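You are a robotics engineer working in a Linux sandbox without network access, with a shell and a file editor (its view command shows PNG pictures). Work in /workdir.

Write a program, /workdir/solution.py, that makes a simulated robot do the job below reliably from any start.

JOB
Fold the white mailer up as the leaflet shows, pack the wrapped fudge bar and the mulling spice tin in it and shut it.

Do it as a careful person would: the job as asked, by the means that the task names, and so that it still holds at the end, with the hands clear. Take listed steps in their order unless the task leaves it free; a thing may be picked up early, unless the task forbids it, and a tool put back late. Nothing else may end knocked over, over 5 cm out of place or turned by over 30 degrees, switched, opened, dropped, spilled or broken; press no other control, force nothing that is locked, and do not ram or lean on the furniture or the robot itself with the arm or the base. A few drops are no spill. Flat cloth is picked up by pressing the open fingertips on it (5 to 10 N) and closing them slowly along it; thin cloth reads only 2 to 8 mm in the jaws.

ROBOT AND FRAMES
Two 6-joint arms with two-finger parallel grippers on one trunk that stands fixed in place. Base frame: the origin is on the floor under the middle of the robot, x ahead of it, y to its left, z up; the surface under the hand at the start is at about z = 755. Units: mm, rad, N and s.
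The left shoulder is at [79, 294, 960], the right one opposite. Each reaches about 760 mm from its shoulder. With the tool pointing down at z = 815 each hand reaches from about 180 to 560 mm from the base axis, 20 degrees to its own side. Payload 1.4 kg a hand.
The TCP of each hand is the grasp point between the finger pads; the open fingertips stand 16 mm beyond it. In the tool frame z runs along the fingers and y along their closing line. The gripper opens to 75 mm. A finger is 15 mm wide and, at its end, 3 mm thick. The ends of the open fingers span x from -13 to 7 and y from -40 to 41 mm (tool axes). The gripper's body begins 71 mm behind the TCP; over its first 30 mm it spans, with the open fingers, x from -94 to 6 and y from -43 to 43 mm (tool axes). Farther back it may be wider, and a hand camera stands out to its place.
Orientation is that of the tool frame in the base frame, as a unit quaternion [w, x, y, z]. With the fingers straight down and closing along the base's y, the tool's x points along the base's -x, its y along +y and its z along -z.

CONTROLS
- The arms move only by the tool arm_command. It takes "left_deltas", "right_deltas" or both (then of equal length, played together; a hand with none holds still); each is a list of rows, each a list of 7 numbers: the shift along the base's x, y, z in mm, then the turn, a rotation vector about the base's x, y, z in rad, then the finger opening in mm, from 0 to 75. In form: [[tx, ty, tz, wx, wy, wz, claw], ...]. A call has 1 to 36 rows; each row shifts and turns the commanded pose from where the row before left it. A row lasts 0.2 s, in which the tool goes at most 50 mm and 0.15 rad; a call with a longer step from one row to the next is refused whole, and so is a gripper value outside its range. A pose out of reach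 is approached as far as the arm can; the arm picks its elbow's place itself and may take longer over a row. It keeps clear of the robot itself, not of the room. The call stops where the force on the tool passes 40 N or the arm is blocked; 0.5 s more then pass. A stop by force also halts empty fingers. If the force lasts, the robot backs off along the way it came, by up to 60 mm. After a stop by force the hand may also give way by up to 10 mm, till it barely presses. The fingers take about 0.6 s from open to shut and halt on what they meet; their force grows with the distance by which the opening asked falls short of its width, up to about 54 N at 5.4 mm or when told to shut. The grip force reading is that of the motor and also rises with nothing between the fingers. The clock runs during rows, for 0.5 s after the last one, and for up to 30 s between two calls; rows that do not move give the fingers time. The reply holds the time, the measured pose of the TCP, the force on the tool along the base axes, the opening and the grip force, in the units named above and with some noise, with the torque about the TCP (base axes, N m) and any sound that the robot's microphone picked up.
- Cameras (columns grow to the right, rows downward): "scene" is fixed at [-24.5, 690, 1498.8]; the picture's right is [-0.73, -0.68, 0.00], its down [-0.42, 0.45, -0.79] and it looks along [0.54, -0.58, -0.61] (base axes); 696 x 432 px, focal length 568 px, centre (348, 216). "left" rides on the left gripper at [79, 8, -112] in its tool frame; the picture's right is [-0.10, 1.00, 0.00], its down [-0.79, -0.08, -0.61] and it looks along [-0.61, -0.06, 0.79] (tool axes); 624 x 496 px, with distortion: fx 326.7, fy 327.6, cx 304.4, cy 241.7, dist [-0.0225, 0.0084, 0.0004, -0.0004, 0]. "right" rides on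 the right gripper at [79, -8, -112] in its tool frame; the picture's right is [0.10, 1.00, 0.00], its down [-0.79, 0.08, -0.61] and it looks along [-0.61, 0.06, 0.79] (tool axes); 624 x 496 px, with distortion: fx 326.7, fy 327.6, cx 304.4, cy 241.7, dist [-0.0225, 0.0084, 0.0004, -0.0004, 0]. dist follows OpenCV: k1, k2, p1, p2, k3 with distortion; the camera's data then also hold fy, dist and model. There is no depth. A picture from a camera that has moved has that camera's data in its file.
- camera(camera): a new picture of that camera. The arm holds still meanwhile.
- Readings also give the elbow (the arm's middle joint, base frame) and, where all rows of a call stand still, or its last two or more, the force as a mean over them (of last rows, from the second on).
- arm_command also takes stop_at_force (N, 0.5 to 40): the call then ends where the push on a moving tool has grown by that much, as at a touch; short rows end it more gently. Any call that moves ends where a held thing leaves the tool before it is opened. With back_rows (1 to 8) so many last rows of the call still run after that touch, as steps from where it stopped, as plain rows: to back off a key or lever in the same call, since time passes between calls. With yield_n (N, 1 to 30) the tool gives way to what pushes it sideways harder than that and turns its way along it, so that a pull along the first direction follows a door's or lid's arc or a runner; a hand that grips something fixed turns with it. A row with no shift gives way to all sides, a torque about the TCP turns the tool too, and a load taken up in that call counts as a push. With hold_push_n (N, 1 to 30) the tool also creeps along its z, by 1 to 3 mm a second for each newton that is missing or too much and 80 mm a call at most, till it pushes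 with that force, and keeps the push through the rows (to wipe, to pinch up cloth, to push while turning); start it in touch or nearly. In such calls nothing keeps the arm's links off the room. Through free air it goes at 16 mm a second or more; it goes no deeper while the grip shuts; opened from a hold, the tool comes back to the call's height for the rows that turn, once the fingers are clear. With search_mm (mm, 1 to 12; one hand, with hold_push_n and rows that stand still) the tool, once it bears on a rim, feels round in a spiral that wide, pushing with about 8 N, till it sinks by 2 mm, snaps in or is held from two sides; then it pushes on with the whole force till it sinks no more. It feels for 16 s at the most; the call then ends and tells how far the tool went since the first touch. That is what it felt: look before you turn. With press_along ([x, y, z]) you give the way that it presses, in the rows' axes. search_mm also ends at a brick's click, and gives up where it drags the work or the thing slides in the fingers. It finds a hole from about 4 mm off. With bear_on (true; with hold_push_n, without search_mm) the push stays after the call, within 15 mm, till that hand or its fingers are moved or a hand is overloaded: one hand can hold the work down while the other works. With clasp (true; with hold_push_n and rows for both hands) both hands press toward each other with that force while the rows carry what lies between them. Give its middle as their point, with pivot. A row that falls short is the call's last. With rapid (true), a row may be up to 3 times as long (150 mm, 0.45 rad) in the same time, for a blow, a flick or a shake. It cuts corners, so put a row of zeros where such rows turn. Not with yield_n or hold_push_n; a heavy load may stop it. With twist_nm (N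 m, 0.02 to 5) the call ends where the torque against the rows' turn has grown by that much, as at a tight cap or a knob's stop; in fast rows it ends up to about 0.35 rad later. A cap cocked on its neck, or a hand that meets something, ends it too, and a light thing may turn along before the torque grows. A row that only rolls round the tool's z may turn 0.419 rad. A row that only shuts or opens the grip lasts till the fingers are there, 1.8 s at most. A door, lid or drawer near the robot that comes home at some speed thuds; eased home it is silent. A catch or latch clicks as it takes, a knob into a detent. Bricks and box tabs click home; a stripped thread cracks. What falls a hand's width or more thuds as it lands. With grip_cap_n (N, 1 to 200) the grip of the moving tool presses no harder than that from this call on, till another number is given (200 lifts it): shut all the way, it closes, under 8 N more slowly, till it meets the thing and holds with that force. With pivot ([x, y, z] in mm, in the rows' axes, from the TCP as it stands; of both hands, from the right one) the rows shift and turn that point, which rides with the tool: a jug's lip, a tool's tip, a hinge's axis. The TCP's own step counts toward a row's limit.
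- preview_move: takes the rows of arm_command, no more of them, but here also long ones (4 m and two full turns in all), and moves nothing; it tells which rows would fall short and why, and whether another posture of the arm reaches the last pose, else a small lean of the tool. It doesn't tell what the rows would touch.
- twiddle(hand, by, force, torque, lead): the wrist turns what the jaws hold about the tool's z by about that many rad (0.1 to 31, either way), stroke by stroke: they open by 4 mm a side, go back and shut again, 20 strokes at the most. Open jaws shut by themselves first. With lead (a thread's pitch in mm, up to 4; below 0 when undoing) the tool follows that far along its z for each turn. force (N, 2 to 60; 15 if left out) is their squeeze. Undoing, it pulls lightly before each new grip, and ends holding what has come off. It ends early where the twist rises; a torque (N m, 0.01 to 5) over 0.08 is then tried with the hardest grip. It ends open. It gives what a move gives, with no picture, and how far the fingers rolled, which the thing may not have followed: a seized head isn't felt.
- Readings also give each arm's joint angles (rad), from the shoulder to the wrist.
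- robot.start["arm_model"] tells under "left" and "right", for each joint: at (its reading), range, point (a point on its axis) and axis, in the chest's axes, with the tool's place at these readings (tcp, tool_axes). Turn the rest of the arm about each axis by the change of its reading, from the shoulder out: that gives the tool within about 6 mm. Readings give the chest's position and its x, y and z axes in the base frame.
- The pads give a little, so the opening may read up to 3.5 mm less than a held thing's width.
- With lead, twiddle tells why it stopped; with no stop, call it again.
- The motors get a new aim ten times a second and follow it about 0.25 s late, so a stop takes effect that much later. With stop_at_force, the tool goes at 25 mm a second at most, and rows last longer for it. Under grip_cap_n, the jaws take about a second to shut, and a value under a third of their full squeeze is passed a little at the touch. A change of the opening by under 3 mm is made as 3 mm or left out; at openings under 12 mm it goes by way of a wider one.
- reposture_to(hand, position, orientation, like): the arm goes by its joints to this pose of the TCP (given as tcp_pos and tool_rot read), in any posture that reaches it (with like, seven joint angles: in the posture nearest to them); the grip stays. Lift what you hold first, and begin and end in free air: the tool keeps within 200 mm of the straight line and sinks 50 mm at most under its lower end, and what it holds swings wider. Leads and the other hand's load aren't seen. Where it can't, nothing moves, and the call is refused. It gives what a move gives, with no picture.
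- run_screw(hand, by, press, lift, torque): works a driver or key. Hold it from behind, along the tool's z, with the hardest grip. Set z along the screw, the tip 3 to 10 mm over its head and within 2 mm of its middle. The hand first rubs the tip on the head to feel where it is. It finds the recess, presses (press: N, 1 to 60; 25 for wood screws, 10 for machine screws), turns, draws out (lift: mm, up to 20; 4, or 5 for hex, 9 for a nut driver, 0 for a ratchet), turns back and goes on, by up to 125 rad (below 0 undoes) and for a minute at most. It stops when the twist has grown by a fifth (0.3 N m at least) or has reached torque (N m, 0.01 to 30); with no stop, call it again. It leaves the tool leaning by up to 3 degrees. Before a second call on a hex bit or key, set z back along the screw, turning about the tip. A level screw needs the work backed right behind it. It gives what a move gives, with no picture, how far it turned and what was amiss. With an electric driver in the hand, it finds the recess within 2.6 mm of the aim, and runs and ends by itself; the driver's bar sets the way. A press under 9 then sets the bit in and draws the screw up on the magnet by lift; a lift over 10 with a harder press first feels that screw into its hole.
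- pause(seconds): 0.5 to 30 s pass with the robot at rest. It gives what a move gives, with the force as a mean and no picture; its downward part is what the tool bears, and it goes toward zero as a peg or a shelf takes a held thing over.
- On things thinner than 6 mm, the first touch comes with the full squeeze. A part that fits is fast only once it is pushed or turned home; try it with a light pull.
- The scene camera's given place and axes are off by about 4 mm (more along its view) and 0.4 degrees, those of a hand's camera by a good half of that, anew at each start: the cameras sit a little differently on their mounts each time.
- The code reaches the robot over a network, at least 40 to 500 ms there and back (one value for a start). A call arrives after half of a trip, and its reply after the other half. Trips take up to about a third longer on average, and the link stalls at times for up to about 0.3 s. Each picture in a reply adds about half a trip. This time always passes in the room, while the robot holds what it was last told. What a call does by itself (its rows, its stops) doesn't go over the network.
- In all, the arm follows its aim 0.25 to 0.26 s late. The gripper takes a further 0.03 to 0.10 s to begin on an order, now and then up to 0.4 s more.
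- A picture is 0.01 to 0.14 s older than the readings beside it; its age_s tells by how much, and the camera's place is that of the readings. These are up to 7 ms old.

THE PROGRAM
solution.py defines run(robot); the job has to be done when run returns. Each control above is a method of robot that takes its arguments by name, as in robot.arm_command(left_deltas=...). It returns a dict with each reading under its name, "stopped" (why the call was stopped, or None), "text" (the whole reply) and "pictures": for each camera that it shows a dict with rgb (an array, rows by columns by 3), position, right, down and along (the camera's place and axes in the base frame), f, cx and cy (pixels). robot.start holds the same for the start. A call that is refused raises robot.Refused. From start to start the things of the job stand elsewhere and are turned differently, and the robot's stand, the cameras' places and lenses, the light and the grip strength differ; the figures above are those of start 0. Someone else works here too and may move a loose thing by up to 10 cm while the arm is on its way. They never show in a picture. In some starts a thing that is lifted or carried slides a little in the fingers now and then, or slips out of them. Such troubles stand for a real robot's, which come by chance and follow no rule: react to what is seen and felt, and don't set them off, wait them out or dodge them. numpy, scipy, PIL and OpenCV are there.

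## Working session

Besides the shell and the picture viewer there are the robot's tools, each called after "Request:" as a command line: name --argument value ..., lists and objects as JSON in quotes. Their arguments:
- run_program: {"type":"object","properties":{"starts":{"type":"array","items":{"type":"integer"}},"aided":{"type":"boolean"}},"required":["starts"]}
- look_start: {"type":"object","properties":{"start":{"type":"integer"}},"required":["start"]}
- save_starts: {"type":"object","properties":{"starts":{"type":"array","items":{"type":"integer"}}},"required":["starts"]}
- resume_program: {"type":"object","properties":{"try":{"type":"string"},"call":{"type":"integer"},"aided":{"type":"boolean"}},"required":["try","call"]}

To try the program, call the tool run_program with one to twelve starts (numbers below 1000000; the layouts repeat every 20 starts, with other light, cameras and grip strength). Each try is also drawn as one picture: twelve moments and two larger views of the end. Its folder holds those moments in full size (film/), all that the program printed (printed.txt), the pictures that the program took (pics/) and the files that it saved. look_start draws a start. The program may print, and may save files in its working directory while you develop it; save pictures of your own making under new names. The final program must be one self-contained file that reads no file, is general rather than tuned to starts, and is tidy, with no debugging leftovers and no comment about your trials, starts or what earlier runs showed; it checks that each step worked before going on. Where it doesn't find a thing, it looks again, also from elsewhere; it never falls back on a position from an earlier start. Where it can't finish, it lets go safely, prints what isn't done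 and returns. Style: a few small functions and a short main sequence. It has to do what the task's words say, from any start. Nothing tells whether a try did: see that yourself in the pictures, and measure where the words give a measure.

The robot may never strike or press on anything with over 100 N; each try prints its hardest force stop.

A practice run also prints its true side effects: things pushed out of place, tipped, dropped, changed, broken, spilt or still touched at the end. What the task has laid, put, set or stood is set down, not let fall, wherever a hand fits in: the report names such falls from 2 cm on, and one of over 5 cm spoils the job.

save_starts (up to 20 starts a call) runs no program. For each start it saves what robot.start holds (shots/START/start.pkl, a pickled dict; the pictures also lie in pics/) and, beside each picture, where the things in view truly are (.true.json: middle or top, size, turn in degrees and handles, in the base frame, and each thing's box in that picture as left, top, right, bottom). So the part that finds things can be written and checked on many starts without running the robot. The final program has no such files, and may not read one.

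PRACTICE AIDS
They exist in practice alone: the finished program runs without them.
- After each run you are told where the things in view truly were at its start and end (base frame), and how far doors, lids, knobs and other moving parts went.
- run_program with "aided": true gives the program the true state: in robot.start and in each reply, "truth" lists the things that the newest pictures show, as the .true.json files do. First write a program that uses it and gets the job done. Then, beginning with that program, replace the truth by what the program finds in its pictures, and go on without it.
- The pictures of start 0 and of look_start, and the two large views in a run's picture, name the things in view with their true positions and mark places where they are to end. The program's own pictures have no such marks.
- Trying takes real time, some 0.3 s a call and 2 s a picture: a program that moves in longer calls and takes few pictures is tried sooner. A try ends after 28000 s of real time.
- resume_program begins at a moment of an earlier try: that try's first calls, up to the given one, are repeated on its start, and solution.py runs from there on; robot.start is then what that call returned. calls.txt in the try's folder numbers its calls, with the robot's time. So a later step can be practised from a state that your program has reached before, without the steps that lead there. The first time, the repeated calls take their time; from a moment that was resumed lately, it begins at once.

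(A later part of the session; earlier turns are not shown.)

```bash
cd /workdir; ls; cat core.py
```

```text
__pycache__
core.py
dev.py
exp_common.py
last.sh
pics
plan.py
runs
sheet.py
shots
solution.py
start0
tmp
vis.py
import cv2
import numpy as np
from scipy.ndimage import map_coordinates
from scipy.optimize import least_squares
from scipy.spatial.transform import Rotation

SIDES = {'left': 1, 'right': -1}
TABLE = 755.0
CARD = 3.0


# ---------------------------------------------------------------- geometry

def vec(*a):
    return np.array(a, float)


def unit(v):
    return v / np.linalg.norm(v, axis=-1, keepdims=True)


def turn(v):
    return cv2.Rodrigues(np.asarray(v, float))[0]


def turn_of(R):
    return Rotation.from_matrix(R).as_rotvec()


def rx(deg):
    return turn([np.radians(deg), 0, 0])


def ry(deg):
    return turn([0, np.radians(deg), 0])


def rz(deg):
    return turn([0, 0, np.radians(deg)])


def rigid(R=np.eye(3), p=(0, 0, 0)):
    T = np.eye(4)
    T[:3, :3], T[:3, 3] = R, p
    return T


def apply(T, P):
    return np.asarray(P, float) @ T[:3, :3].T + T[:3, 3]


def inv(T):
    return rigid(T[:3, :3].T, -T[:3, :3].T @ T[:3, 3])


def blend(A, B, f):
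    R = turn(f * turn_of(B[:3, :3] @ A[:3, :3].T)) @ A[:3, :3]
    return rigid(R, A[:3, 3] + f * (B[:3, 3] - A[:3, 3]))


DOWN = np.diag([-1.0, 1.0, -1.0])


# ---------------------------------------------------------------- the robot

JOINTS = [0, 1, 3, 4, 5, 6]
MOUNT = {'left': rigid(turn(np.radians([-28.45, -31.35, 91.77])), (79.5, 7.9, -112.2)),
         'right': rigid(turn(np.radians([-30.58, -27.70, 81.11])), (79.3, -7.6, -111.5))}
JOINT_STIFFNESS = vec(80, 80, 80, 10, 10, 10)
JOINT_LAG = np.radians([[-0.17, -0.5, -0.7, -0.18, -0.35, -0.25], [0.17, 0.75, 0.18, 0.48, 0.3, 0.25]])
TIP = vec(6, 0, 15)
FINGER_EDGE = vec((8.3, 15.2, -35.8), (8.1, 6.3, -13.9), (8.0, 1.4, 15.0), (8.5, 0, 15.3), (-4.9, 0, 12.3),
                  (-26.3, 0, -12))
FINGER_PARTS = [vec((8.5, 0, 15.3), (8, 1.4, 15), (-5, 0, 12.3), (8, 6.3, -14), (8, 0, -14), (-28, 0, -14),
                    (-28, 5, -14)),
                vec((8, 6.3, -14), (8, 0, -14), (-28, 0, -14), (8, 26, -64), (8, 0, -64), (-75, 0, -64),
                    (-75, 26, -64))]
HAND_BODY = vec(*[(x, y, z) for x in (-94, 10) for y in (-48, 48) for z in (-60, -125)])


class Arm:
    """One arm: its kinematics, the errors of its readings and the pose it was last told."""

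    def __init__(self, side, start):
        model = start['arm_model'][side]
        chest = vec(*start['chest position'])
        self.side, self.sign = side, SIDES[side]
        self.home = np.array(model['at'])[JOINTS]
        self.limits = np.array(model['range'])[JOINTS]
        self.points = np.array(model['point'])[JOINTS] + chest
        self.axes = unit(np.array(model['axis'])[JOINTS])
        self.rest = rigid(Rotation.from_matrix(np.array(model['tool_axes']).T).as_matrix(), model['tcp'] + chest)
        self.offsets, self.shift = np.zeros(6), np.zeros(3)
        self.mount = MOUNT[side].copy()
        self.lag = JOINT_LAG.copy()
        self.read(start)
        self.grip = self.width
        self.restart()
        self.unsure = False

    def read(self, reply):
        w, *xyz = reply[self.side + '_tool_rot']
        self.reading = rigid(Rotation.from_quat([*xyz, w]).as_matrix(), reply[self.side + '_tcp_pos'])
        self.q = self.solve(self.reading, np.array(reply[self.side + '_joint angles'])[JOINTS])
        self.width = reply[self.side + '_width']
        self.force = np.array(reply[self.side + '_wrist_force'])

    def restart(self):
        """After a stop, the robot takes the measured pose as its command."""
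        self.told, self.aim, self.push = self.reading, self.pose(), np.zeros((2, 3))
        self.wanted, self.loaded, self.rising = self.q, self.q, np.zeros(6, int)
        self.unsure = True

    def chain(self, q):
        T, points, axes = np.eye(4), [], []
        for point, axis, angle in zip(self.points, self.axes, q - self.home):
            points.append(apply(T, point))
            axes.append(T[:3, :3] @ axis)
            R = turn(axis * angle)
            T = T @ rigid(R, point - R @ point)
        return T @ self.rest, np.array(points), np.array(axes)

    def solve(self, goal, q):
        weight = vec(1, 1, 1, 200, 200, 200)
        for _ in range(40):
            T, points, axes = self.chain(q)
            miss = weight * np.r_[goal[:3, 3] - T[:3, 3], turn_of(goal[:3, :3] @ T[:3, :3].T)]
            if np.abs(miss).max() < 0.03:
                return q
            J = weight[:, None] * np.vstack([np.cross(axes, T[:3, 3] - points).T, axes.T])
            step = np.linalg.solve(J.T @ J + 30 * np.eye(6), J.T @ miss)
            q = np.clip(q + step * min(1, 0.3 / np.abs(step).max()), *(self.limits + [-0.3, 0.3]).T)
        raise Stuck(f'the {self.side} hand cannot reach {goal[:3, 3].round()}')

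    def true(self, q):
        """Where the tool really is at these joint readings."""
        return rigid(p=self.shift) @ self.chain(q + self.offsets)[0]

    def pose(self):
        return self.true(self.q) @ rigid(p=TIP)

    def joints_for(self, pose, q):
        return self.solve(rigid(p=-self.shift) @ pose @ rigid(p=-TIP), q + self.offsets) - self.offsets

    def row(self, pose, push, grip):
        """The next row: it leads the soft joints by their friction and by what the push bends them."""
        self.aim, self.push, self.grip = pose, push, grip
        self.wanted = self.joints_for(pose, self.wanted)
        T, points, axes = self.chain(self.wanted)
        torques = np.cross(axes, apply(T, TIP) - points) @ push[0] + axes @ push[1]
        loaded = self.wanted + torques / 1000 / JOINT_STIFFNESS
        self.rising = np.where(np.abs(loaded - self.loaded) > 4e-4, loaded > self.loaded, self.rising)
        self.loaded = loaded
        q = np.clip(loaded + self.lag[self.rising, range(6)], *(self.limits + [0.02, -0.02]).T)
        T, before = self.chain(q)[0], self.told
        shift, spin = T[:3, 3] - before[:3, 3], turn_of(T[:3, :3] @ before[:3, :3].T)
        shift, spin = shift / max(1, np.linalg.norm(shift) / 49), spin / max(1, np.linalg.norm(spin) / 0.148)
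        self.told = rigid(turn(spin) @ before[:3, :3], before[:3, 3] + shift)
        return [*shift.tolist(), *spin.tolist(), float(grip)]

    def felt(self):
        """The force that the fingertips exert, from how far the joints trail."""
        T, points, axes = self.chain(self.q)
        bend = np.cross(axes, apply(T, TIP) - points) / 1000 / JOINT_STIFFNESS[:, None]
        return np.linalg.lstsq(bend, self.loaded - self.q, rcond=None)[0]

    def learn_lag(self):
        if self.unsure:
            wanted, self.unsure = self.chain(self.wanted)[0], False
            self.told = rigid(self.reading[:3, :3] @ wanted[:3, :3].T @ self.told[:3, :3],
                              self.told[:3, 3] + (self.reading - wanted)[:3, 3])
            return
        miss = np.clip(self.wanted - self.q, -0.01, 0.01)
        self.lag[self.rising, range(6)] += 0.8 * miss
        self.rising = np.where(np.abs(miss) > 1e-3, miss > 0, self.rising)


class Stuck(Exception):
    pass


# ---------------------------------------------------------------- pictures

class View:
    """One picture with its lens and the pose of its camera."""

    def __init__(self, picture):
        self.rgb = picture['rgb']
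        axes = np.column_stack([picture['right'], picture['down'], picture['along']])
        self.given = rigid(Rotation.from_matrix(axes).as_matrix(), picture['position'])
        self.pose = self.given
        self.focal = vec(picture['f'], picture.get('fy', picture['f']))
        self.centre = vec(picture['cx'], picture['cy'])
        self.dist = np.array(picture.get('dist', np.zeros(5)), float)
        self.white = cv2.GaussianBlur(self.rgb.min(-1).astype('f4'), (0, 0), 0.7)
        self.hidden = np.zeros(self.white.shape, 'u1')

    def project(self, P, pose=None):
        Q = apply(inv(self.pose if pose is None else pose), P)
        xy = Q[..., :2] / np.maximum(Q[..., 2:], 5)
        r = np.minimum((xy ** 2).sum(-1, keepdims=True), 2)
        return self.centre + self.focal * xy * (1 + r * (self.dist[0] + r * self.dist[1]))

    def hide(self, P, margin=5):
        if apply(inv(self.pose), P)[:, 2].max() > 5:
            hull = cv2.convexHull(np.clip(self.project(P), -5000, 5000).astype('i4'))
            cv2.fillConvexPoly(self.hidden, hull, 1)
            cv2.polylines(self.hidden, [hull], True, 1, 2 * margin)

    def find_edges(self, P, outward, along, reach, pose=None, image=None):
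        """For points on model edges: the nearest bright-to-dark step, its normal and its strength."""
        uv = self.project(P, pose)
        t = unit(self.project(P + 0.1 * along, pose) - uv + 1e-9)
        n = np.stack([t[:, 1], -t[:, 0]], 1)
        n *= np.sign(np.sum(n * (self.project(P + 0.1 * outward, pose) - uv), 1))[:, None]
        s = np.arange(-reach - 1, reach + 1.1, 0.5)
        at = (uv[:, None] + n[:, None] * s[:, None]).T[::-1].transpose(0, 2, 1)
        line = map_coordinates(self.white if image is None else image, at, order=1, mode='nearest')
        free = map_coordinates(self.hidden, at, order=0, cval=1) == 0
        drop, s = (line[:, :-2] - line[:, 2:]) * free[:, 1:-1], s[1:-1]
        k = np.clip(np.argmax(drop * (1 - 0.5 * np.abs(s) / (reach + 1)), 1), 1, len(s) - 2)
        a, b, c = (drop[np.arange(len(P)), k + d] for d in (-1, 0, 1))
        found = s[k] + 0.5 * np.clip(0.5 * (a - c) / np.minimum(a - 2 * b + c, -1e-6), -1, 1)
        return uv + n * found[:, None], n, b * free[:, len(s) // 2 + 1]


def along_lines(points, spacing):
    """Points at even spacing on a polyline, with its direction there."""
    P, T = [], []
    for a, b in zip(points[:-1], points[1:]):
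        n = max(1, int(np.linalg.norm(b - a) / spacing))
        P += [a + f * (b - a) for f in (np.arange(n) + 0.5) / n]
        T += [unit(b - a)] * n
    return np.array(P), np.array(T)


def hand_parts(tool, width):
    fingers = [part * (1, s, 1) + (0, s * width / 2, 0) for s in (1, -1) for part in FINGER_PARTS]
    return [apply(tool, part) for part in fingers + [HAND_BODY]]


def fit_mount(view, arm):
    """The shift of a hand's camera on its mount, from the outline of the open fingers."""
    lines = [along_lines(FINGER_EDGE * (1, s, 1) + (0, s * arm.width / 2, 0), 1.5) for s in (1, -1)]
    P = np.vstack([p for p, _ in lines])
    T = np.vstack([lines[0][1], -lines[1][1]])
    base = MOUNT[arm.side]
    outward = np.cross(T, P - base[:3, 3])
    dark = -cv2.GaussianBlur(view.rgb.max(-1).astype('f4'), (0, 0), 0.6)
    x = np.zeros(3)
    for reach in (14, 8, 4, 2.5):
        uv, n, strength = view.find_edges(P, -unit(outward), T, reach, rigid(p=x) @ base, dark)
        good = strength > 6

        def misses(x):
            return np.r_[np.sum((view.project(P, rigid(p=x) @ base) - uv) * n, 1)[good], x * 0.05]
        x = least_squares(misses, x, loss='cauchy', f_scale=reach / 5).x
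    return x, good.mean(), np.median(np.abs(misses(x)))


# ---------------------------------------------------------------- the mailer

def mirrored(half):
    return half + [(x, -y) for x, y in half[::-1]]


def mailer_panels():
    """name: (parent, point on the crease, axis of the fold, outline of the free edges), flat on the table."""
    ear = [(57.3, 87), (57.3, 133), (60.5, 137), (98, 137), (113, 112), (114, 87)]
    wing = [(118, 79), (121, 92), (127, 101), (137, 111), (150, 122), (162, 131), (196, 131), (215, 79)]
    front = [(-54, 86.5), (-116, 86.5), (-116, 10.5), (-108.5, 7.5), (-105.5, 0.1)]
    flap = [(220, 74), (257, 74), (265, 72.5), (271, 68), (275.5, 62), (277, 54)]
    panels = {'base': (None, (0, 0), (1, 0, 0), mirrored([(-54, 88), (54, 88)])),
              'front': ('base', (-54, 0), (0, 1, 0), mirrored(front)),
              'back': ('base', (54, 0), (0, -1, 0), mirrored([(54, 86.5), (115, 86.5)])),
              'lid': ('back', (115, 0), (0, -1, 0), mirrored([(115, 78), (220, 78)])),
              'flap': ('lid', (220, 0), (0, -1, 0), mirrored(flap))}
    for side, s in SIDES.items():
        for name, parent, crease, outline in (
                ('front ear', 'front', 85.3, [(-x, y) for x, y in ear]),
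                ('back ear', 'back', 85.3, ear),
                ('wing', 'lid', 77.3, wing),
                ('outer', 'base', 88.3, [(56, 88), (56, 150), (-56, 150), (-56, 88)]),
                ('top', side + ' outer', 149.4, [(52, 150), (52, 156), (-52, 156), (-52, 150)]),
                ('inner', side + ' top', 155.6, [(52, 156), (49.5, 218), (-49.5, 218), (-52, 156)])):
            panels[f'{side} {name}'] = (parent, (0, s * crease), (s, 0, 0), [(x, s * y) for x, y in outline])
    return panels


PANELS = mailer_panels()
SLOTS = [[(x, y), (x, y + 4.5), (x + 22.3, y + 4.5), (x + 22.3, y)] for x in (17.8, -40.1) for y in (80.5, -85)]


def cut_edges():
    """Points on the cut edges of the flat blank: their panel, place, direction and outward normal."""
    owner, P, T, N = [], [], [], []
    outlines = [(name, panel[3], 1) for name, panel in PANELS.items() if name not in ('base', 'back', 'lid')]
    for name, outline, sense in outlines + [('base', slot + slot[:1], -1) for slot in SLOTS]:
        points = np.c_[outline, np.zeros(len(outline))]
        p, t = along_lines(points, 3)
        n = np.cross(t, (0, 0, 1)) * sense * np.sign(cv2.contourArea(np.float32(outline), True))
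        free = np.ones(len(p), bool)
        for other, panel in PANELS.items():
            if other != name and (panel[0] == name or other == PANELS[name][0]) and sense > 0:
                free &= ~inside(panel[3], p + 2 * n)
        owner += [name] * free.sum()
        P, T, N = P + list(p[free]), T + list(t[free]), N + list(n[free])
    return np.array(owner), np.array(P), np.array(T), np.array(N)


def inside(outline, P):
    a = np.array(outline, float)
    b = np.roll(a, -1, 0)
    x, y = P[..., :1], P[..., 1:2]
    crossing = ((a[:, 1] > y) != (b[:, 1] > y)) & (
        x < a[:, 0] + (y - a[:, 1]) * (b[:, 0] - a[:, 0]) / (b[:, 1] - a[:, 1] + 1e-12))
    return crossing.sum(-1) % 2 == 1


EDGE_OWNER, EDGE_POINTS, EDGE_ALONG, EDGE_OUT = cut_edges()
EDGE_PANEL = np.array([list(PANELS).index(name) for name in EDGE_OWNER])


def panel_poses(angles):
    """Each panel's map from the flat blank to the mailer's frame; angles in degrees."""
    poses = {None: np.eye(4)}
    for name, (parent, crease, axis, _) in PANELS.items():
        R, pivot = turn(np.radians(angles.get(name, 0)) * vec(*axis)), vec(*crease, CARD / 2)
        poses[name] = poses[parent] @ rigid(R, pivot - R @ pivot)
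    del poses[None]
    return poses


def seen_edges(eye, angles):
    """Indices and flat places of the edge points that an eye sees, on the faces turned to it."""
    poses = panel_poses(angles)
    stack = np.array(list(poses.values()))[EDGE_PANEL]
    height = np.array([apply(inv(T), eye)[2] for T in poses.values()])[EDGE_PANEL]
    flat = EDGE_POINTS + np.outer(height > CARD / 2, (0, 0, CARD))
    P = np.einsum('nij,nj->ni', stack[:, :3, :3], flat) + stack[:, :3, 3]
    seen = np.abs(height) > 0.08 * np.linalg.norm(P - eye, axis=1)
    for name, T in poses.items():
        a, b = apply(inv(T), eye) - (0, 0, CARD / 2), apply(inv(T), P) - (0, 0, CARD / 2)
        f = a[2] / (a[2] - b[:, 2] + 1e-9)
        seen &= ~((f > 0) & (f < 0.99) & (EDGE_OWNER != name) & inside(PANELS[name][3], a + f[:, None] * (b - a)))
    return np.flatnonzero(seen), flat[seen]


def edge_points(index, flat, angles, directions=False):
    stack = np.array(list(panel_poses(angles).values()))[EDGE_PANEL[index]]
    P, N, T = (np.einsum('nij,nj->ni', stack[:, :3, :3], v) for v in (flat, EDGE_OUT[index], EDGE_ALONG[index]))
    return (P + stack[:, :3, 3], N, T) if directions else P + stack[:, :3, 3]


def fit_mailer(view, camera, angles, sigma, free={}, reaches=(16, 10, 6, 3, 2)):
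    """Fit the camera's pose in the mailer's frame, and the free creases, to the edges in a picture.

    sigma holds how far the camera may shift (mm) and turn (degrees) along and about the mailer's axes."""
    names = list(free)
    spread = np.r_[sigma, [free[name] for name in names]]
    pivot = apply(camera, (0, 0, 140))

    def state(x):
        R = turn(np.radians(x[3:6]))
        return rigid(R, pivot + x[:3] - R @ pivot) @ camera, {**angles, **{
            name: angles.get(name, 0) + d for name, d in zip(names, x[6:])}}

    x = np.zeros(len(spread))
    for reach in reaches:
        pose, now = state(x)
        index, flat = seen_edges(pose[:3, 3], now)
        P, N, T = edge_points(index, flat, now, True)
        uv, n, strength = view.find_edges(P, N, T, reach, pose)
        good = (strength > 10) & (apply(inv(pose), P)[:, 2] > 25)

        def misses(x):
            pose, now = state(x)
            return np.sum((view.project(edge_points(index[good], flat[good], now), pose) - uv[good]) * n[good], 1)
        for _ in range(3):
            r = misses(x)
            J = np.column_stack([(misses(x + d) - r) / 0.01 for d in 0.01 * np.eye(len(x))])
            weight = 0.3 / (1 + (r / max(0.6, reach / 5)) ** 2)
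            H = J.T @ (weight[:, None] * J) + np.diag(spread ** -2.0)
            x = x - np.linalg.solve(H, J.T @ (weight * r) + x / spread ** 2)
    close = np.abs(misses(x)) < 1.2
    return *state(x), close.sum(), np.sqrt(np.diag(np.linalg.inv(H)))


# ---------------------------------------------------------------- moving and looking

class Bench:
    """Both arms and the mailer. Poses given to it are those of the fingertips, in the mailer's frame."""

    def __init__(self, robot):
        self.robot = robot
        self.arms = {side: Arm(side, robot.start) for side in SIDES}
        self.mailer = rigid()
        self.angles = {}

    def tip(self, side):
        return inv(self.mailer) @ self.arms[side].pose()

    def aim(self, side):
        return inv(self.mailer) @ self.arms[side].aim

    def move(self, left=(), right=(), step=30, grip={}, **options):
        """Take the hands through their waypoints together; a waypoint is a pose, or a pose with the force to
        exert there and that force's lever."""
        paths = {side: path for side, path in (('left', left), ('right', right)) if len(path) or side in grip}
        rows = {side: [] for side in paths}
        for k in range(max(1, *map(len, paths.values()))):
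            legs = {}
            for side, path in paths.items():
                arm = self.arms[side]
                goal, push = arm.aim, arm.push
                if k < len(path):
                    point = path[k] if isinstance(path[k], tuple) else (path[k],)
                    goal, force, lever = *point, *np.zeros((3 - len(point), 3))
                    goal, push = self.mailer @ goal, np.array([force, np.cross(lever, force)]) @ self.mailer[:3, :3].T
                legs[side] = arm.aim, goal, arm.push, push
            n = max(row_count(*leg, step) for leg in legs.values())
            for side, (A, B, a, b) in legs.items():
                arm = self.arms[side]
                width = np.take(grip.get(side, arm.grip), k, mode='clip')
                rows[side] += [arm.row(blend(A, B, f), a + f * (b - a), width) for f in np.arange(1, n + 1) / n]
        return self.send(rows, **options)

    def send(self, rows, **options):
        count = max(map(len, rows.values()))
        for first in range(0, count, 36):
            reply = self.robot.arm_command(**{side + '_deltas': part[first:first + 36]
                                              for side, part in rows.items()}, **options)
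            for arm in self.arms.values():
                arm.read(reply)
            if reply['stopped'] or 'out of reach' in reply['text']:
                for side in rows:
                    self.arms[side].restart()
                return reply['stopped'] or 'out of reach'

    def settle(self, *sides, within=1.0):
        """In free air, make up for what is left of the joints' friction."""
        for _ in range(3):
            off = [side for side in sides if np.linalg.norm((self.aim(side) - self.tip(side))[:3, 3]) > within]
            if not off:
                break
            for side in off:
                self.arms[side].learn_lag()
            self.move(**{side: [self.aim(side)] for side in off})

    def look(self, side):
        view = View(self.robot.camera(camera=side)['pictures'][side])
        if side in SIDES:
            arm = self.arms[side]
            view.q = arm.solve(view.given @ inv(MOUNT[side]), arm.q)
            view.pose = arm.true(view.q) @ arm.mount
            for part in hand_parts(arm.true(view.q), arm.width):
                view.hide(part)
        for other, arm in self.arms.items():
            if other != side:
                for part in hand_parts(arm.true(arm.q), arm.width):
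                    view.hide(part, 8)
        return view


def row_count(A, B, a, b, step):
    spin = np.linalg.norm(turn_of(B[:3, :3] @ A[:3, :3].T))
    return int(np.ceil(max(np.linalg.norm(B[:3, 3] - A[:3, 3]) / step, spin / 0.11, np.linalg.norm(b[0] - a[0]) / 3, 0.5)))


def hand(p, yaw=0, pitch=0, roll=0):
    """A fingertip pose. Unturned, the fingers point down and the camera looks ahead; pitch lifts the fingers
    that way, roll swings them to the left of it, and yaw turns all that about the vertical."""
    return rigid(rz(yaw) @ rx(roll) @ ry(-pitch) @ DOWN, p)


def calibrate(bench, sightings):
    """Fit the joints' offsets and the mailer's place to camera poses seen against the flat blank."""
    arms, start = bench.arms, bench.mailer

    def misses(x):
        bench.mailer = rigid(p=(*x[12:14], 0)) @ start @ rigid(rz(x[14]))
        arms['left'].offsets, arms['right'].offsets = np.radians(x[:12]).reshape(2, 6)
        out = [x[:12] / 3, x[12:15] / 30]
        for side, view, camera in sightings:
            arm = arms[side]
            model = arm.true(view.q) @ rigid(p=TIP)
            seen = bench.mailer @ camera @ inv(arm.mount) @ rigid(p=TIP)
            out += [seen[:3, 3] - model[:3, 3], np.degrees(turn_of(seen[:3, :3] @ model[:3, :3].T)) / 0.35]
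        return np.concatenate(out)
    result = least_squares(misses, np.zeros(15), loss='soft_l1', f_scale=1.5, diff_step=None)
    return misses(result.x)[15:].reshape(-1, 6)
```

```bash
cd /workdir; cat exp_common.py; cat dev.py; cat solution.py; cat last.sh; cat plan.py
```

```text
import sys; sys.path.insert(0,'/workdir')
import core as C
from core import *
from dev import *
def calib(b):
    t=[x for x in things(b.robot.start['truth']) if x['name']=='white mailer'][0]
    b.mailer=rigid(p=(*t['centre'][:2],TABLE)); S=[]
    home={h:b.aim(h) for h in SIDES}
    for h,s in SIDES.items():
        a=b.arms[h]
        for k,T in enumerate([hand((-50,s*20,95),-s*10),hand((0,s*110,70),-s*80,15),hand((40,s*60,50),-s*20,10,-s*25),hand((-20,s*130,60),-s*40,30)]):
            b.move(**{h:[T]}); e=(b.tip(h)-T)[:3,3]; b.settle(h); print('err',e,(b.tip(h)-T)[:3,3],b.robot.n)
            v=snap(b,h,'cal')
            if k==0:
                v.hidden,hid=v.hidden*0,v.hidden
                x,*q=fit_mount(v,a); print('mount',x,q); a.mount=rigid(p=x)@MOUNT[h]; v.hidden=hid
            cam,_,n,sd=fit_mailer(v,inv(b.mailer)@v.pose,{},[15,15,15,4,4,4],reaches=(40,30,20,12,6,3,2)); S.append((h,v,cam)); print(h,k,n,sd)
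        b.move(**{h:[hand((-20,s*250,130),-s*30)]})
    print(calibrate(b,S)); print(b.mailer[:3,3],np.degrees(turn_of(b.mailer[:3,:3])),[np.degrees(a.offsets) for a in b.arms.values()])
    for a in b.arms.values(): a.aim=a.true(a.wanted)@rigid(p=TIP)
def seen_tip(b,h,tag='',free={}):
    v=snap(b,h,tag); cam,ang,n,sd=fit_mailer(v,inv(b.mailer)@v.pose,b.angles,[4,4,3,1,1,1],free)
    return cam@inv(b.arms[h].mount)@rigid(p=TIP),n,sd
NAME={1:'left',-1:'right'}
def H(s,p,yaw=0,pitch=0,roll=0,w=0):
    """Left-hand pose mirrored for side s; with w, the point is the outer finger's tip."""
    return hand((p[0],s*p[1],p[2]),s*yaw,pitch,s*roll)@rigid(p=(0,-s*w/2,0))
def go(b,paths,grip={},**k): return b.move(**{NAME[s]:p for s,p in paths.items()},grip={NAME[s]:w for s,w in grip.items()},**k)
def tp(b,tag,*ss):
    print(b.robot.n,tag,*[f"{NAME[s][0]}{b.tip(NAME[s])[:3,3]} F{b.arms[NAME[s]].felt()}/{np.linalg.norm(b.arms[NAME[s]].force):.0f}" for s in ss],'|',brief(b.robot.truth))
def true_mailer(b):
    t={x['name']:x for x in things(b.robot.truth)}; m=t['white mailer']
    return rigid(rz(m['yaw']+90),(*m['centre'][:2],TABLE))
def sync(b):
    if not hasattr(b,'gauge'): b.gauge=b.mailer@inv(true_mailer(b))
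    b.mailer=b.gauge@true_mailer(b); b.angles.update(angles_of(b.robot.truth))
def hold(b,s,T,force=15,both={}):
    h=NAME[s]
    go(b,{s:[rigid(p=(0,0,30))@T,rigid(p=(0,0,7))@T],**both},{s:0}); go(b,{s:[T,(T,(0,0,-force))]},step=5)
def unhold(b,s,up=60):
    T=b.aim(NAME[s]); go(b,{s:[T,rigid(p=(0,0,up))@T]})
def peel(b,s,hinge,out,radius,R,top=50,push=7,name=None,w=40):
    h=NAME[s]; hinge,out=vec(*hinge,1),vec(*out,0); off=rigid(p=(0,w/2*np.sign(-R[:3,1]@out),0))
    def L(a,gap=0,dz=0): t=np.radians(a); return rigid(R[:3,:3],hinge+out*(radius*np.cos(t)+gap)+(0,0,radius*np.sin(t)+dz))@off
    def P(a): return (L(a),-out*push*np.interp(a,[0,20,50],[1,1,.3]))
    for k in range(4):
        go(b,{s:[L(0,9,25),L(0,7,8)]},{s:w}); b.settle(h)
        go(b,{s:[L(0,5),(L(0,4),(0,0,-2)),(L(0),-out*push+(0,0,-3))]},step=4); log=[]
        def lead(): d=(b.tip(h)-b.aim(h))[:3,3]; log.append(f"{d} {brief(b.robot.truth).split('t0')[-1]}"); return -d@out
        lead()
        for lo,hi in((2,20),(20,35),(35,top)):
            go(b,{s:[P(a) for a in np.linspace(lo,hi,4)]},step=3)
            if lead()>16: break
        else:
            go(b,{s:[L(top-5),L(top-20,12)]},step=10); lead(); print('peel ok',*log,sep=' | '); return True
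        go(b,{s:[L(hi,0,15)]}); print('peel slip',*log,sep=' | ')
def drag(b,goal,spots={1:(0,120),-1:(0,-120)},force=5):
    """goal: new mailer pose in the base frame"""
    Ts={s:hand((*p,3),-s*30,0) for s,p in spots.items()}
    go(b,{s:[rigid(p=(0,0,50))@T,rigid(p=(0,0,7))@T] for s,T in Ts.items()},{s:0 for s in Ts})
    D=inv(b.mailer)@goal; F=vec(0,0,-force); G=F+.45*force*unit(D[:3,3])
    go(b,{s:[T,(T,F),(T,G),(D@T,G),(D@T,F/2)] for s,T in Ts.items()},step=12); tp(b,'dragged',*Ts)
    go(b,{s:[D@T,rigid(p=(0,0,70))@D@T] for s,T in Ts.items()})
def pinch_peel(b,s,hinge,out,radius,yaw,pitch=0,top=38,press=16,split=False):
    h=NAME[s]; out=vec(*out,0); axis=np.cross(out,(0,0,1)); R0=hand((0,0,0),yaw,pitch)[:3,:3]
    W=min(75,radius+16); A=vec(*hinge,3)+out*(radius+4.5-W); w=radius+6
    def P(phi,w,dz=0,F=0,lever=1):
        R=turn(axis*np.radians(phi)); return rigid(R@R0,A+R@out*w/2+(0,0,dz)),(0,0,-F),-R@out*w/2*lever
    go(b,{s:[P(-3,W,30),P(-3,W,8)]},{s:W},grip_cap_n=200); b.settle(h)
    go(b,{s:[P(-3,W),P(-3,W,0,3,0)]},step=4)
    A=A+out*(W-4.5-w)/2
    go(b,{s:[P(-3,w,0,3,0)]*2},{s:w}); tp(b,f'closed {b.arms[h].width} {b.robot.last[h+"_finger_force"]}',s)
    go(b,{s:[P(-3,w,0,press,.6)]*3+[P(-3,w-1,0,press,.6)]*3},{s:[w]*3+[w-3.2]*3}); tp(b,f'pressed {b.arms[h].width} {b.robot.last[h+"_finger_force"]}',s)
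    legs=[(4,3.2),(11,3.2),(18,6.4),(25,6.4),(32,9.6),(top,9.6)]
    for part in([[l] for l in legs] if split else [legs]):
        go(b,{s:[P(a,w-1-d/2,0,press) for a,d in part]},{s:[w-d for a,d in part]}); tp(b,f'{part[-1]} w{b.arms[h].width} {b.robot.last[h+"_finger_force"]}',s)
    snap(b,h,'top')
    go(b,{s:[P(top*.8,w-6,0,5),P(top*.6,W,0,1),P(top*.5,W,8)]},{s:W}); T=b.aim(h)
    go(b,{s:[rigid(p=out*4+(0,0,40))@T]}); tp(b,'off',s); sync(b)
def hold_side(b,s,force=24,y=178):
    T=H(s,(0,y,3),-90,35)
    go(b,{s:[rigid(p=(0,0,50))@T,rigid(p=(0,0,7))@T]},{s:75}); go(b,{s:[T,(T,(0,0,-force))]},step=5)
def torque(a,rest=0,k=6): return k*np.clip(a-rest,0,.3*a+12)
def behind(a,rest=0,rad=0,y=None,r=None,R=-52):
    r=r or np.interp(a,[10,55,85],[112,105,95]); y=y or np.interp(a,[10,70],[82,72])
    t=np.radians(a); T=H(1,(54+r*np.cos(t)+2*np.sin(t),y,r*np.sin(t)-2*np.cos(t)+4),0,0,R)
    f=(torque(a,rest)+30*np.cos(t))/r; rad=rad*f
    return T,vec(-f*np.sin(t)-rad*np.cos(t),-1.5*max(0,1-a/80),f*np.cos(t)-rad*np.sin(t))
def lift_lid(b):
    s=1; R=-52
    hold(b,-1,H(-1,(-10,30,3),-80,35),15)
    go(b,{s:[H(s,(170,160,30),0,0,R),H(s,(170,142,9),0,0,R)]},{s:0}); b.settle('left')
    go(b,{s:[H(s,(170,130,5),0,0,R),(H(s,(168,84,5),0,0,R),(0,-s*2,0))]},step=6); tp(b,'in',s)
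    go(b,{s:[behind(a) for a in range(5,91,7)]},step=8); tp(b,'up',s)
    go(b,{s:[behind(a,46,y=78) for a in(75,65,55,45)]+[behind(33,46,y=100)[0],behind(30,46,y=175)[0]]},step=12); tp(b,'down',s)
    unhold(b,-1)
def front_arc(b,top=145,rest=18,y=65):
    s=1; w=30
    def F(a,gap=0,dz=0,rest=rest):
        t=np.radians(a); r=62 if a<=90 else 49
        p=vec(-54-r*np.cos(t)-1.5*np.sin(t)-gap,y,1.5+r*np.sin(t)-1.5*np.cos(t)-13*(a<=90)+dz); p[2]=max(p[2],3)
        f=vec(min(5,torque(a,rest)/62/np.sin(t)),0,0) if a<=90 else torque(a,rest)/r*vec(np.sin(t),0,np.cos(t))
        return H(s,p,-90,25,0,-w),f
    go(b,{s:[F(rest,10,40)[0],F(rest,9)[0]]},{s:w}); b.settle('left')
    last=rest
    for a in(40,60,90,110,130,top):
        go(b,{s:[F(x) for x in np.linspace(last,a,4)]},step=6); last=a; tp(b,f'front {a}',s)
        if a in(90,top): snap(b,'left',f'{a}')
    go(b,{s:[F(a,rest=88) for a in(130,115,100,90,80)]+[F(80,15)[0],F(80,15,50)[0]]},step=10); tp(b,'front off',s)
"""Development helpers (not part of the final program)."""
import pickle, os, glob, copy, traceback
import numpy as np
np.set_printoptions(precision=1,suppress=True,linewidth=200)
SHORT={'front wall':'front','back wall':'back','tuck flap':'flap','lid':'lid'}
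for s in('left','right'):
    SHORT.update({f'{s} front ear':f'{s} front ear',f'{s} back ear':f'{s} back ear',f'{s} lid wing':f'{s} wing',f'{s} outer wall':f'{s} outer',f'{s} wall top':f'{s} top',f'{s} inner wall':f'{s} inner'})
def things(t): return t['things'] if isinstance(t,dict) else (t or [])
def angles_of(t): return {SHORT[x['name'][13:]]:x['now'] for x in things(t) if x['name'][13:] in SHORT}
def ab(n): return ''.join(w[0] for w in n.split()).upper() if ' ' in n else n
def brief(t):
    m=[x for x in things(t) if x['name']=='white mailer']
    return (f"M{m[0]['centre'][0]:.0f},{m[0]['centre'][1]:.0f},{m[0]['centre'][2]-756:.0f} y{m[0]['yaw']+90:.0f} t{m[0]['tilt']} " if m else '')+' '.join(f'{ab(k)}={v:.0f}' for k,v in sorted(angles_of(t).items()) if abs(v)>.5)
class Spy:
    """Wraps the robot: counts calls, keeps pictures and truth."""
    def __init__(s,robot,n=0): s._r=robot; s.start=robot.start; s.Refused=robot.Refused; s.n=n; s.log=[]; s.last=robot.start; s.tag=''; s.truth=robot.start.get('truth'); s.bench=None
    def __getattr__(s,name):
        def f(**kw):
            r=getattr(s._r,name)(**kw); s.n+=1
            if r.get('truth'): s.truth=r['truth']
            if name=='camera':
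                b=s.bench
                s.log.append(dict(tag=f'{s.n} {s.tag}',cam=kw['camera'],pic=r['pictures'][kw['camera']],truth=r.get('truth'),state=None if b is None else state(b)))
            else:
                s.last=r
                if r.get('stopped'): print('  STOP',s.n,r['stopped'])
                for l in r['text'].split('\n'):
                    if name!='preview_move' and any(w in l.lower() for w in('sound','click','short','thud','reach')): print('  TEXT',s.n,l[:40],l[-130:] if len(l)>40 else '')
            return r
        return f
def state(b): return copy.deepcopy({k:(v if k!='arms' else {h:a.__dict__ for h,a in v.items()}) for k,v in b.__dict__.items() if k!='robot'})
def restore(C,st,robot=None):
    b=C.Bench.__new__(C.Bench); b.__dict__.update(copy.deepcopy(st)); b.robot=robot; arms={}
    for h,d in b.arms.items():
        a=C.Arm.__new__(C.Arm); a.__dict__.update(d); arms[h]=a
        a.__dict__.setdefault('unsure',False)
        if a.push.ndim==1: a.push=np.array([a.push,np.zeros(3)])
    b.arms=arms; return b
def mark(b,name):
    pickle.dump((b.robot.n,state(b)),open(f'ck_{name}.pkl','wb')); print('MARK',name,'call',b.robot.n,'t',b.robot.last['time_s'])
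def resume(C,robot,run,name):
    n,st=pickle.load(open(glob.glob(f'/workdir/runs/{run:03d}_*/ck_{name}.pkl')[0],'rb'))
    spy=Spy(robot,n); b=restore(C,st,spy); spy.bench=b; return b
def fresh(C,robot):
    spy=Spy(robot); b=C.Bench(spy); spy.bench=b; return b
def finish(b): pickle.dump(b.robot.log,open('log.pkl','wb'))
def snap(b,cam,tag):
    b.robot.tag=tag; v=b.look(cam); b.robot.tag=''; return v
def say(b,tag,*sides):
    print(b.robot.n,tag,*[f"{h[0]} tip{b.tip(h)[:3,3]} aim{b.aim(h)[:3,3]} F{b.arms[h].force} w{b.arms[h].width:.0f}" for h in sides],'|',brief(b.robot.truth))
def guarded(f,b):
    import sys
    out=sys.stdout; sys.stdout=open('out.txt','w',buffering=1)
    try: f(b)
    except Exception: traceback.print_exc(file=sys.stdout)
    mark(b,'end'); finish(b); sys.stdout=out
import sys; sys.path.insert(0,'/workdir')
from exp_common import *
def main(b):
    go(b,{1:[hand((-70,60,90),-90)],-1:[H(-1,(0,220,100),-60,20)]}); snap(b,'left','front')
    pinch_peel(b,1,(-54,50),(-1,0),62,-90,-5,split=True); mark(b,'peeled')
    go(b,{1:[hand((-105,75,70),-90,25)]})
    T=H(-1,(32,72,3),-90,38); go(b,{-1:[rigid(p=(0,0,50))@T,rigid(p=(0,0,7))@T]},{-1:36}); go(b,{-1:[T,(T,(0,0,-20))]},step=5); sync(b); tp(b,'hold',-1)
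    if b.angles['front']>8: front_arc(b,145,b.angles['front']); snap(b,'scene','end')
def run(robot): guarded(main,resume(C,robot,29,'dragged'))
#!/bin/bash
d=$(ls -d /workdir/runs/* | tail -1); echo $d; date +%T; cut -c1-${W:-230} $d/out.txt
n=$(basename $d | cut -c1-3); [ -f $d/log.pkl ] && python3 /workdir/sheet.py $((10#$n)) "${1:-all}" ${2:-4} ${3:-400}
"""Offline clearance and reach checks (development only)."""
import sys; sys.path.insert(0,'/workdir')
import pickle, numpy as np, core as C
from core import *
from scipy.spatial import ConvexHull
np.set_printoptions(precision=1,suppress=True,linewidth=200)
def cyl(x,r,z0,z1): return np.array([(x+r*np.cos(a),r*np.sin(a),z) for a in np.arange(12)*np.pi/6 for z in(z0,z1)])
def box(c,s,R=np.eye(3)): return np.array([(x,y,z) for x in(-1,1) for y in(-1,1) for z in(-1,1)])*np.array(s)/2@R.T+c
def parts(side,T,w):
    tool=T@rigid(p=-TIP); d={}
    for s in(1,-1):
        d[f'tip{s:+d}']=FINGER_PARTS[0]*(1,s,1)+(0,s*w/2,0); d[f'fin{s:+d}']=FINGER_PARTS[1]*(1,s,1)+(0,s*w/2,0)
    d['body']=box((-44,0,-86),(100,86,30)); d['motor']=cyl(-44,36,-100,-200)
    d['cam']=apply(MOUNT[side],box((8,0,-10),(46,46,28))); d['bracket']=box((30,0,-125),(90,30,20))
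    return {k:apply(tool,v) for k,v in d.items()}
def fill(outline,sp=4):
    o=np.array(outline,float); g=np.stack(np.meshgrid(*[np.arange(a,b,sp) for a,b in zip(o.min(0),o.max(0))]),-1).reshape(-1,2)
    e=along_lines(np.vstack([o,o[:1]]),2)[0]; P=np.vstack([g[inside(outline,g)],e,o]); return np.c_[P,np.full(len(P),1.5)]
CLOUD={n:fill(p[3]) for n,p in PANELS.items()}
def dist(hull,P):
    eq=ConvexHull(hull).equations; return (P@eq[:,:3].T+eq[:,3]).max(1).min()
def surf(h):
    H=ConvexHull(h); w=np.array([(a,b,6-a-b) for a in range(7) for b in range(7-a)])/6
    return np.einsum('kj,sjd->skd',w,h[H.simplices]).reshape(-1,3)
def clear(side,T,w,angles,other=None,lim=12,mx=370):
    pp=panel_poses(angles); out=[]; ps=parts(side,T,w)
    for n in PANELS:
        P=apply(pp[n],CLOUD[n])
        if P[:,2].max()<4: continue
        d,k=min((dist(h,P)-1.5,k) for k,h in ps.items())
        if d<lim: out.append(f'{k}/{n}:{d:.0f}')
    z,k=min((h[:,2].min(),k) for k,h in ps.items() if k[:3]!='tip')
    if z<lim: out.append(f'{k}/table:{z:.0f}')
    plat=box((160-mx-200,0,80),(400,890,46)); d,k=min((dist(plat,surf(h)),k) for k,h in ps.items())
    if d<40: out.append(f'{k}/robot:{d:.0f}')
    if other is not None:
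        po=parts(*other); d,k,j=min((dist(h,surf(g)),k,j) for k,h in ps.items() for j,g in po.items())
        if d<60: out.append(f'{k}/other {j}:{d:.0f}')
    return ' '.join(out)
START=pickle.load(open('/workdir/shots/1/start.pkl','rb')); ARMS={s:Arm(s,START) for s in SIDES}
def ik(side,Ts,at=(370,0)):
    a=ARMS[side]; q=np.array([-a.sign*.6,.4,1.6,1.,1.57,-a.sign*.3]); out=[]; cur=a.chain(q)[0]
    for T in Ts:
        g=rigid(p=(*at,TABLE))@T@rigid(p=-TIP); lim=a.limits; miss=0
        try:
            for f in(.25,.5,.75,1): q=a.solve(blend(cur,g,f),q)
            cur=g
        except Stuck: miss=99
        m=np.minimum(q-lim[:,0],lim[:,1]-q)
        out.append(f"q{np.degrees(q).round().astype(int)}"+(f' LIMIT J{m.argmin()+1} {np.degrees(m.min()):.0f}' if m.min()<.12 else '')+(f' MISS {miss:.0f}' if miss>1 else ''))
    return out
```

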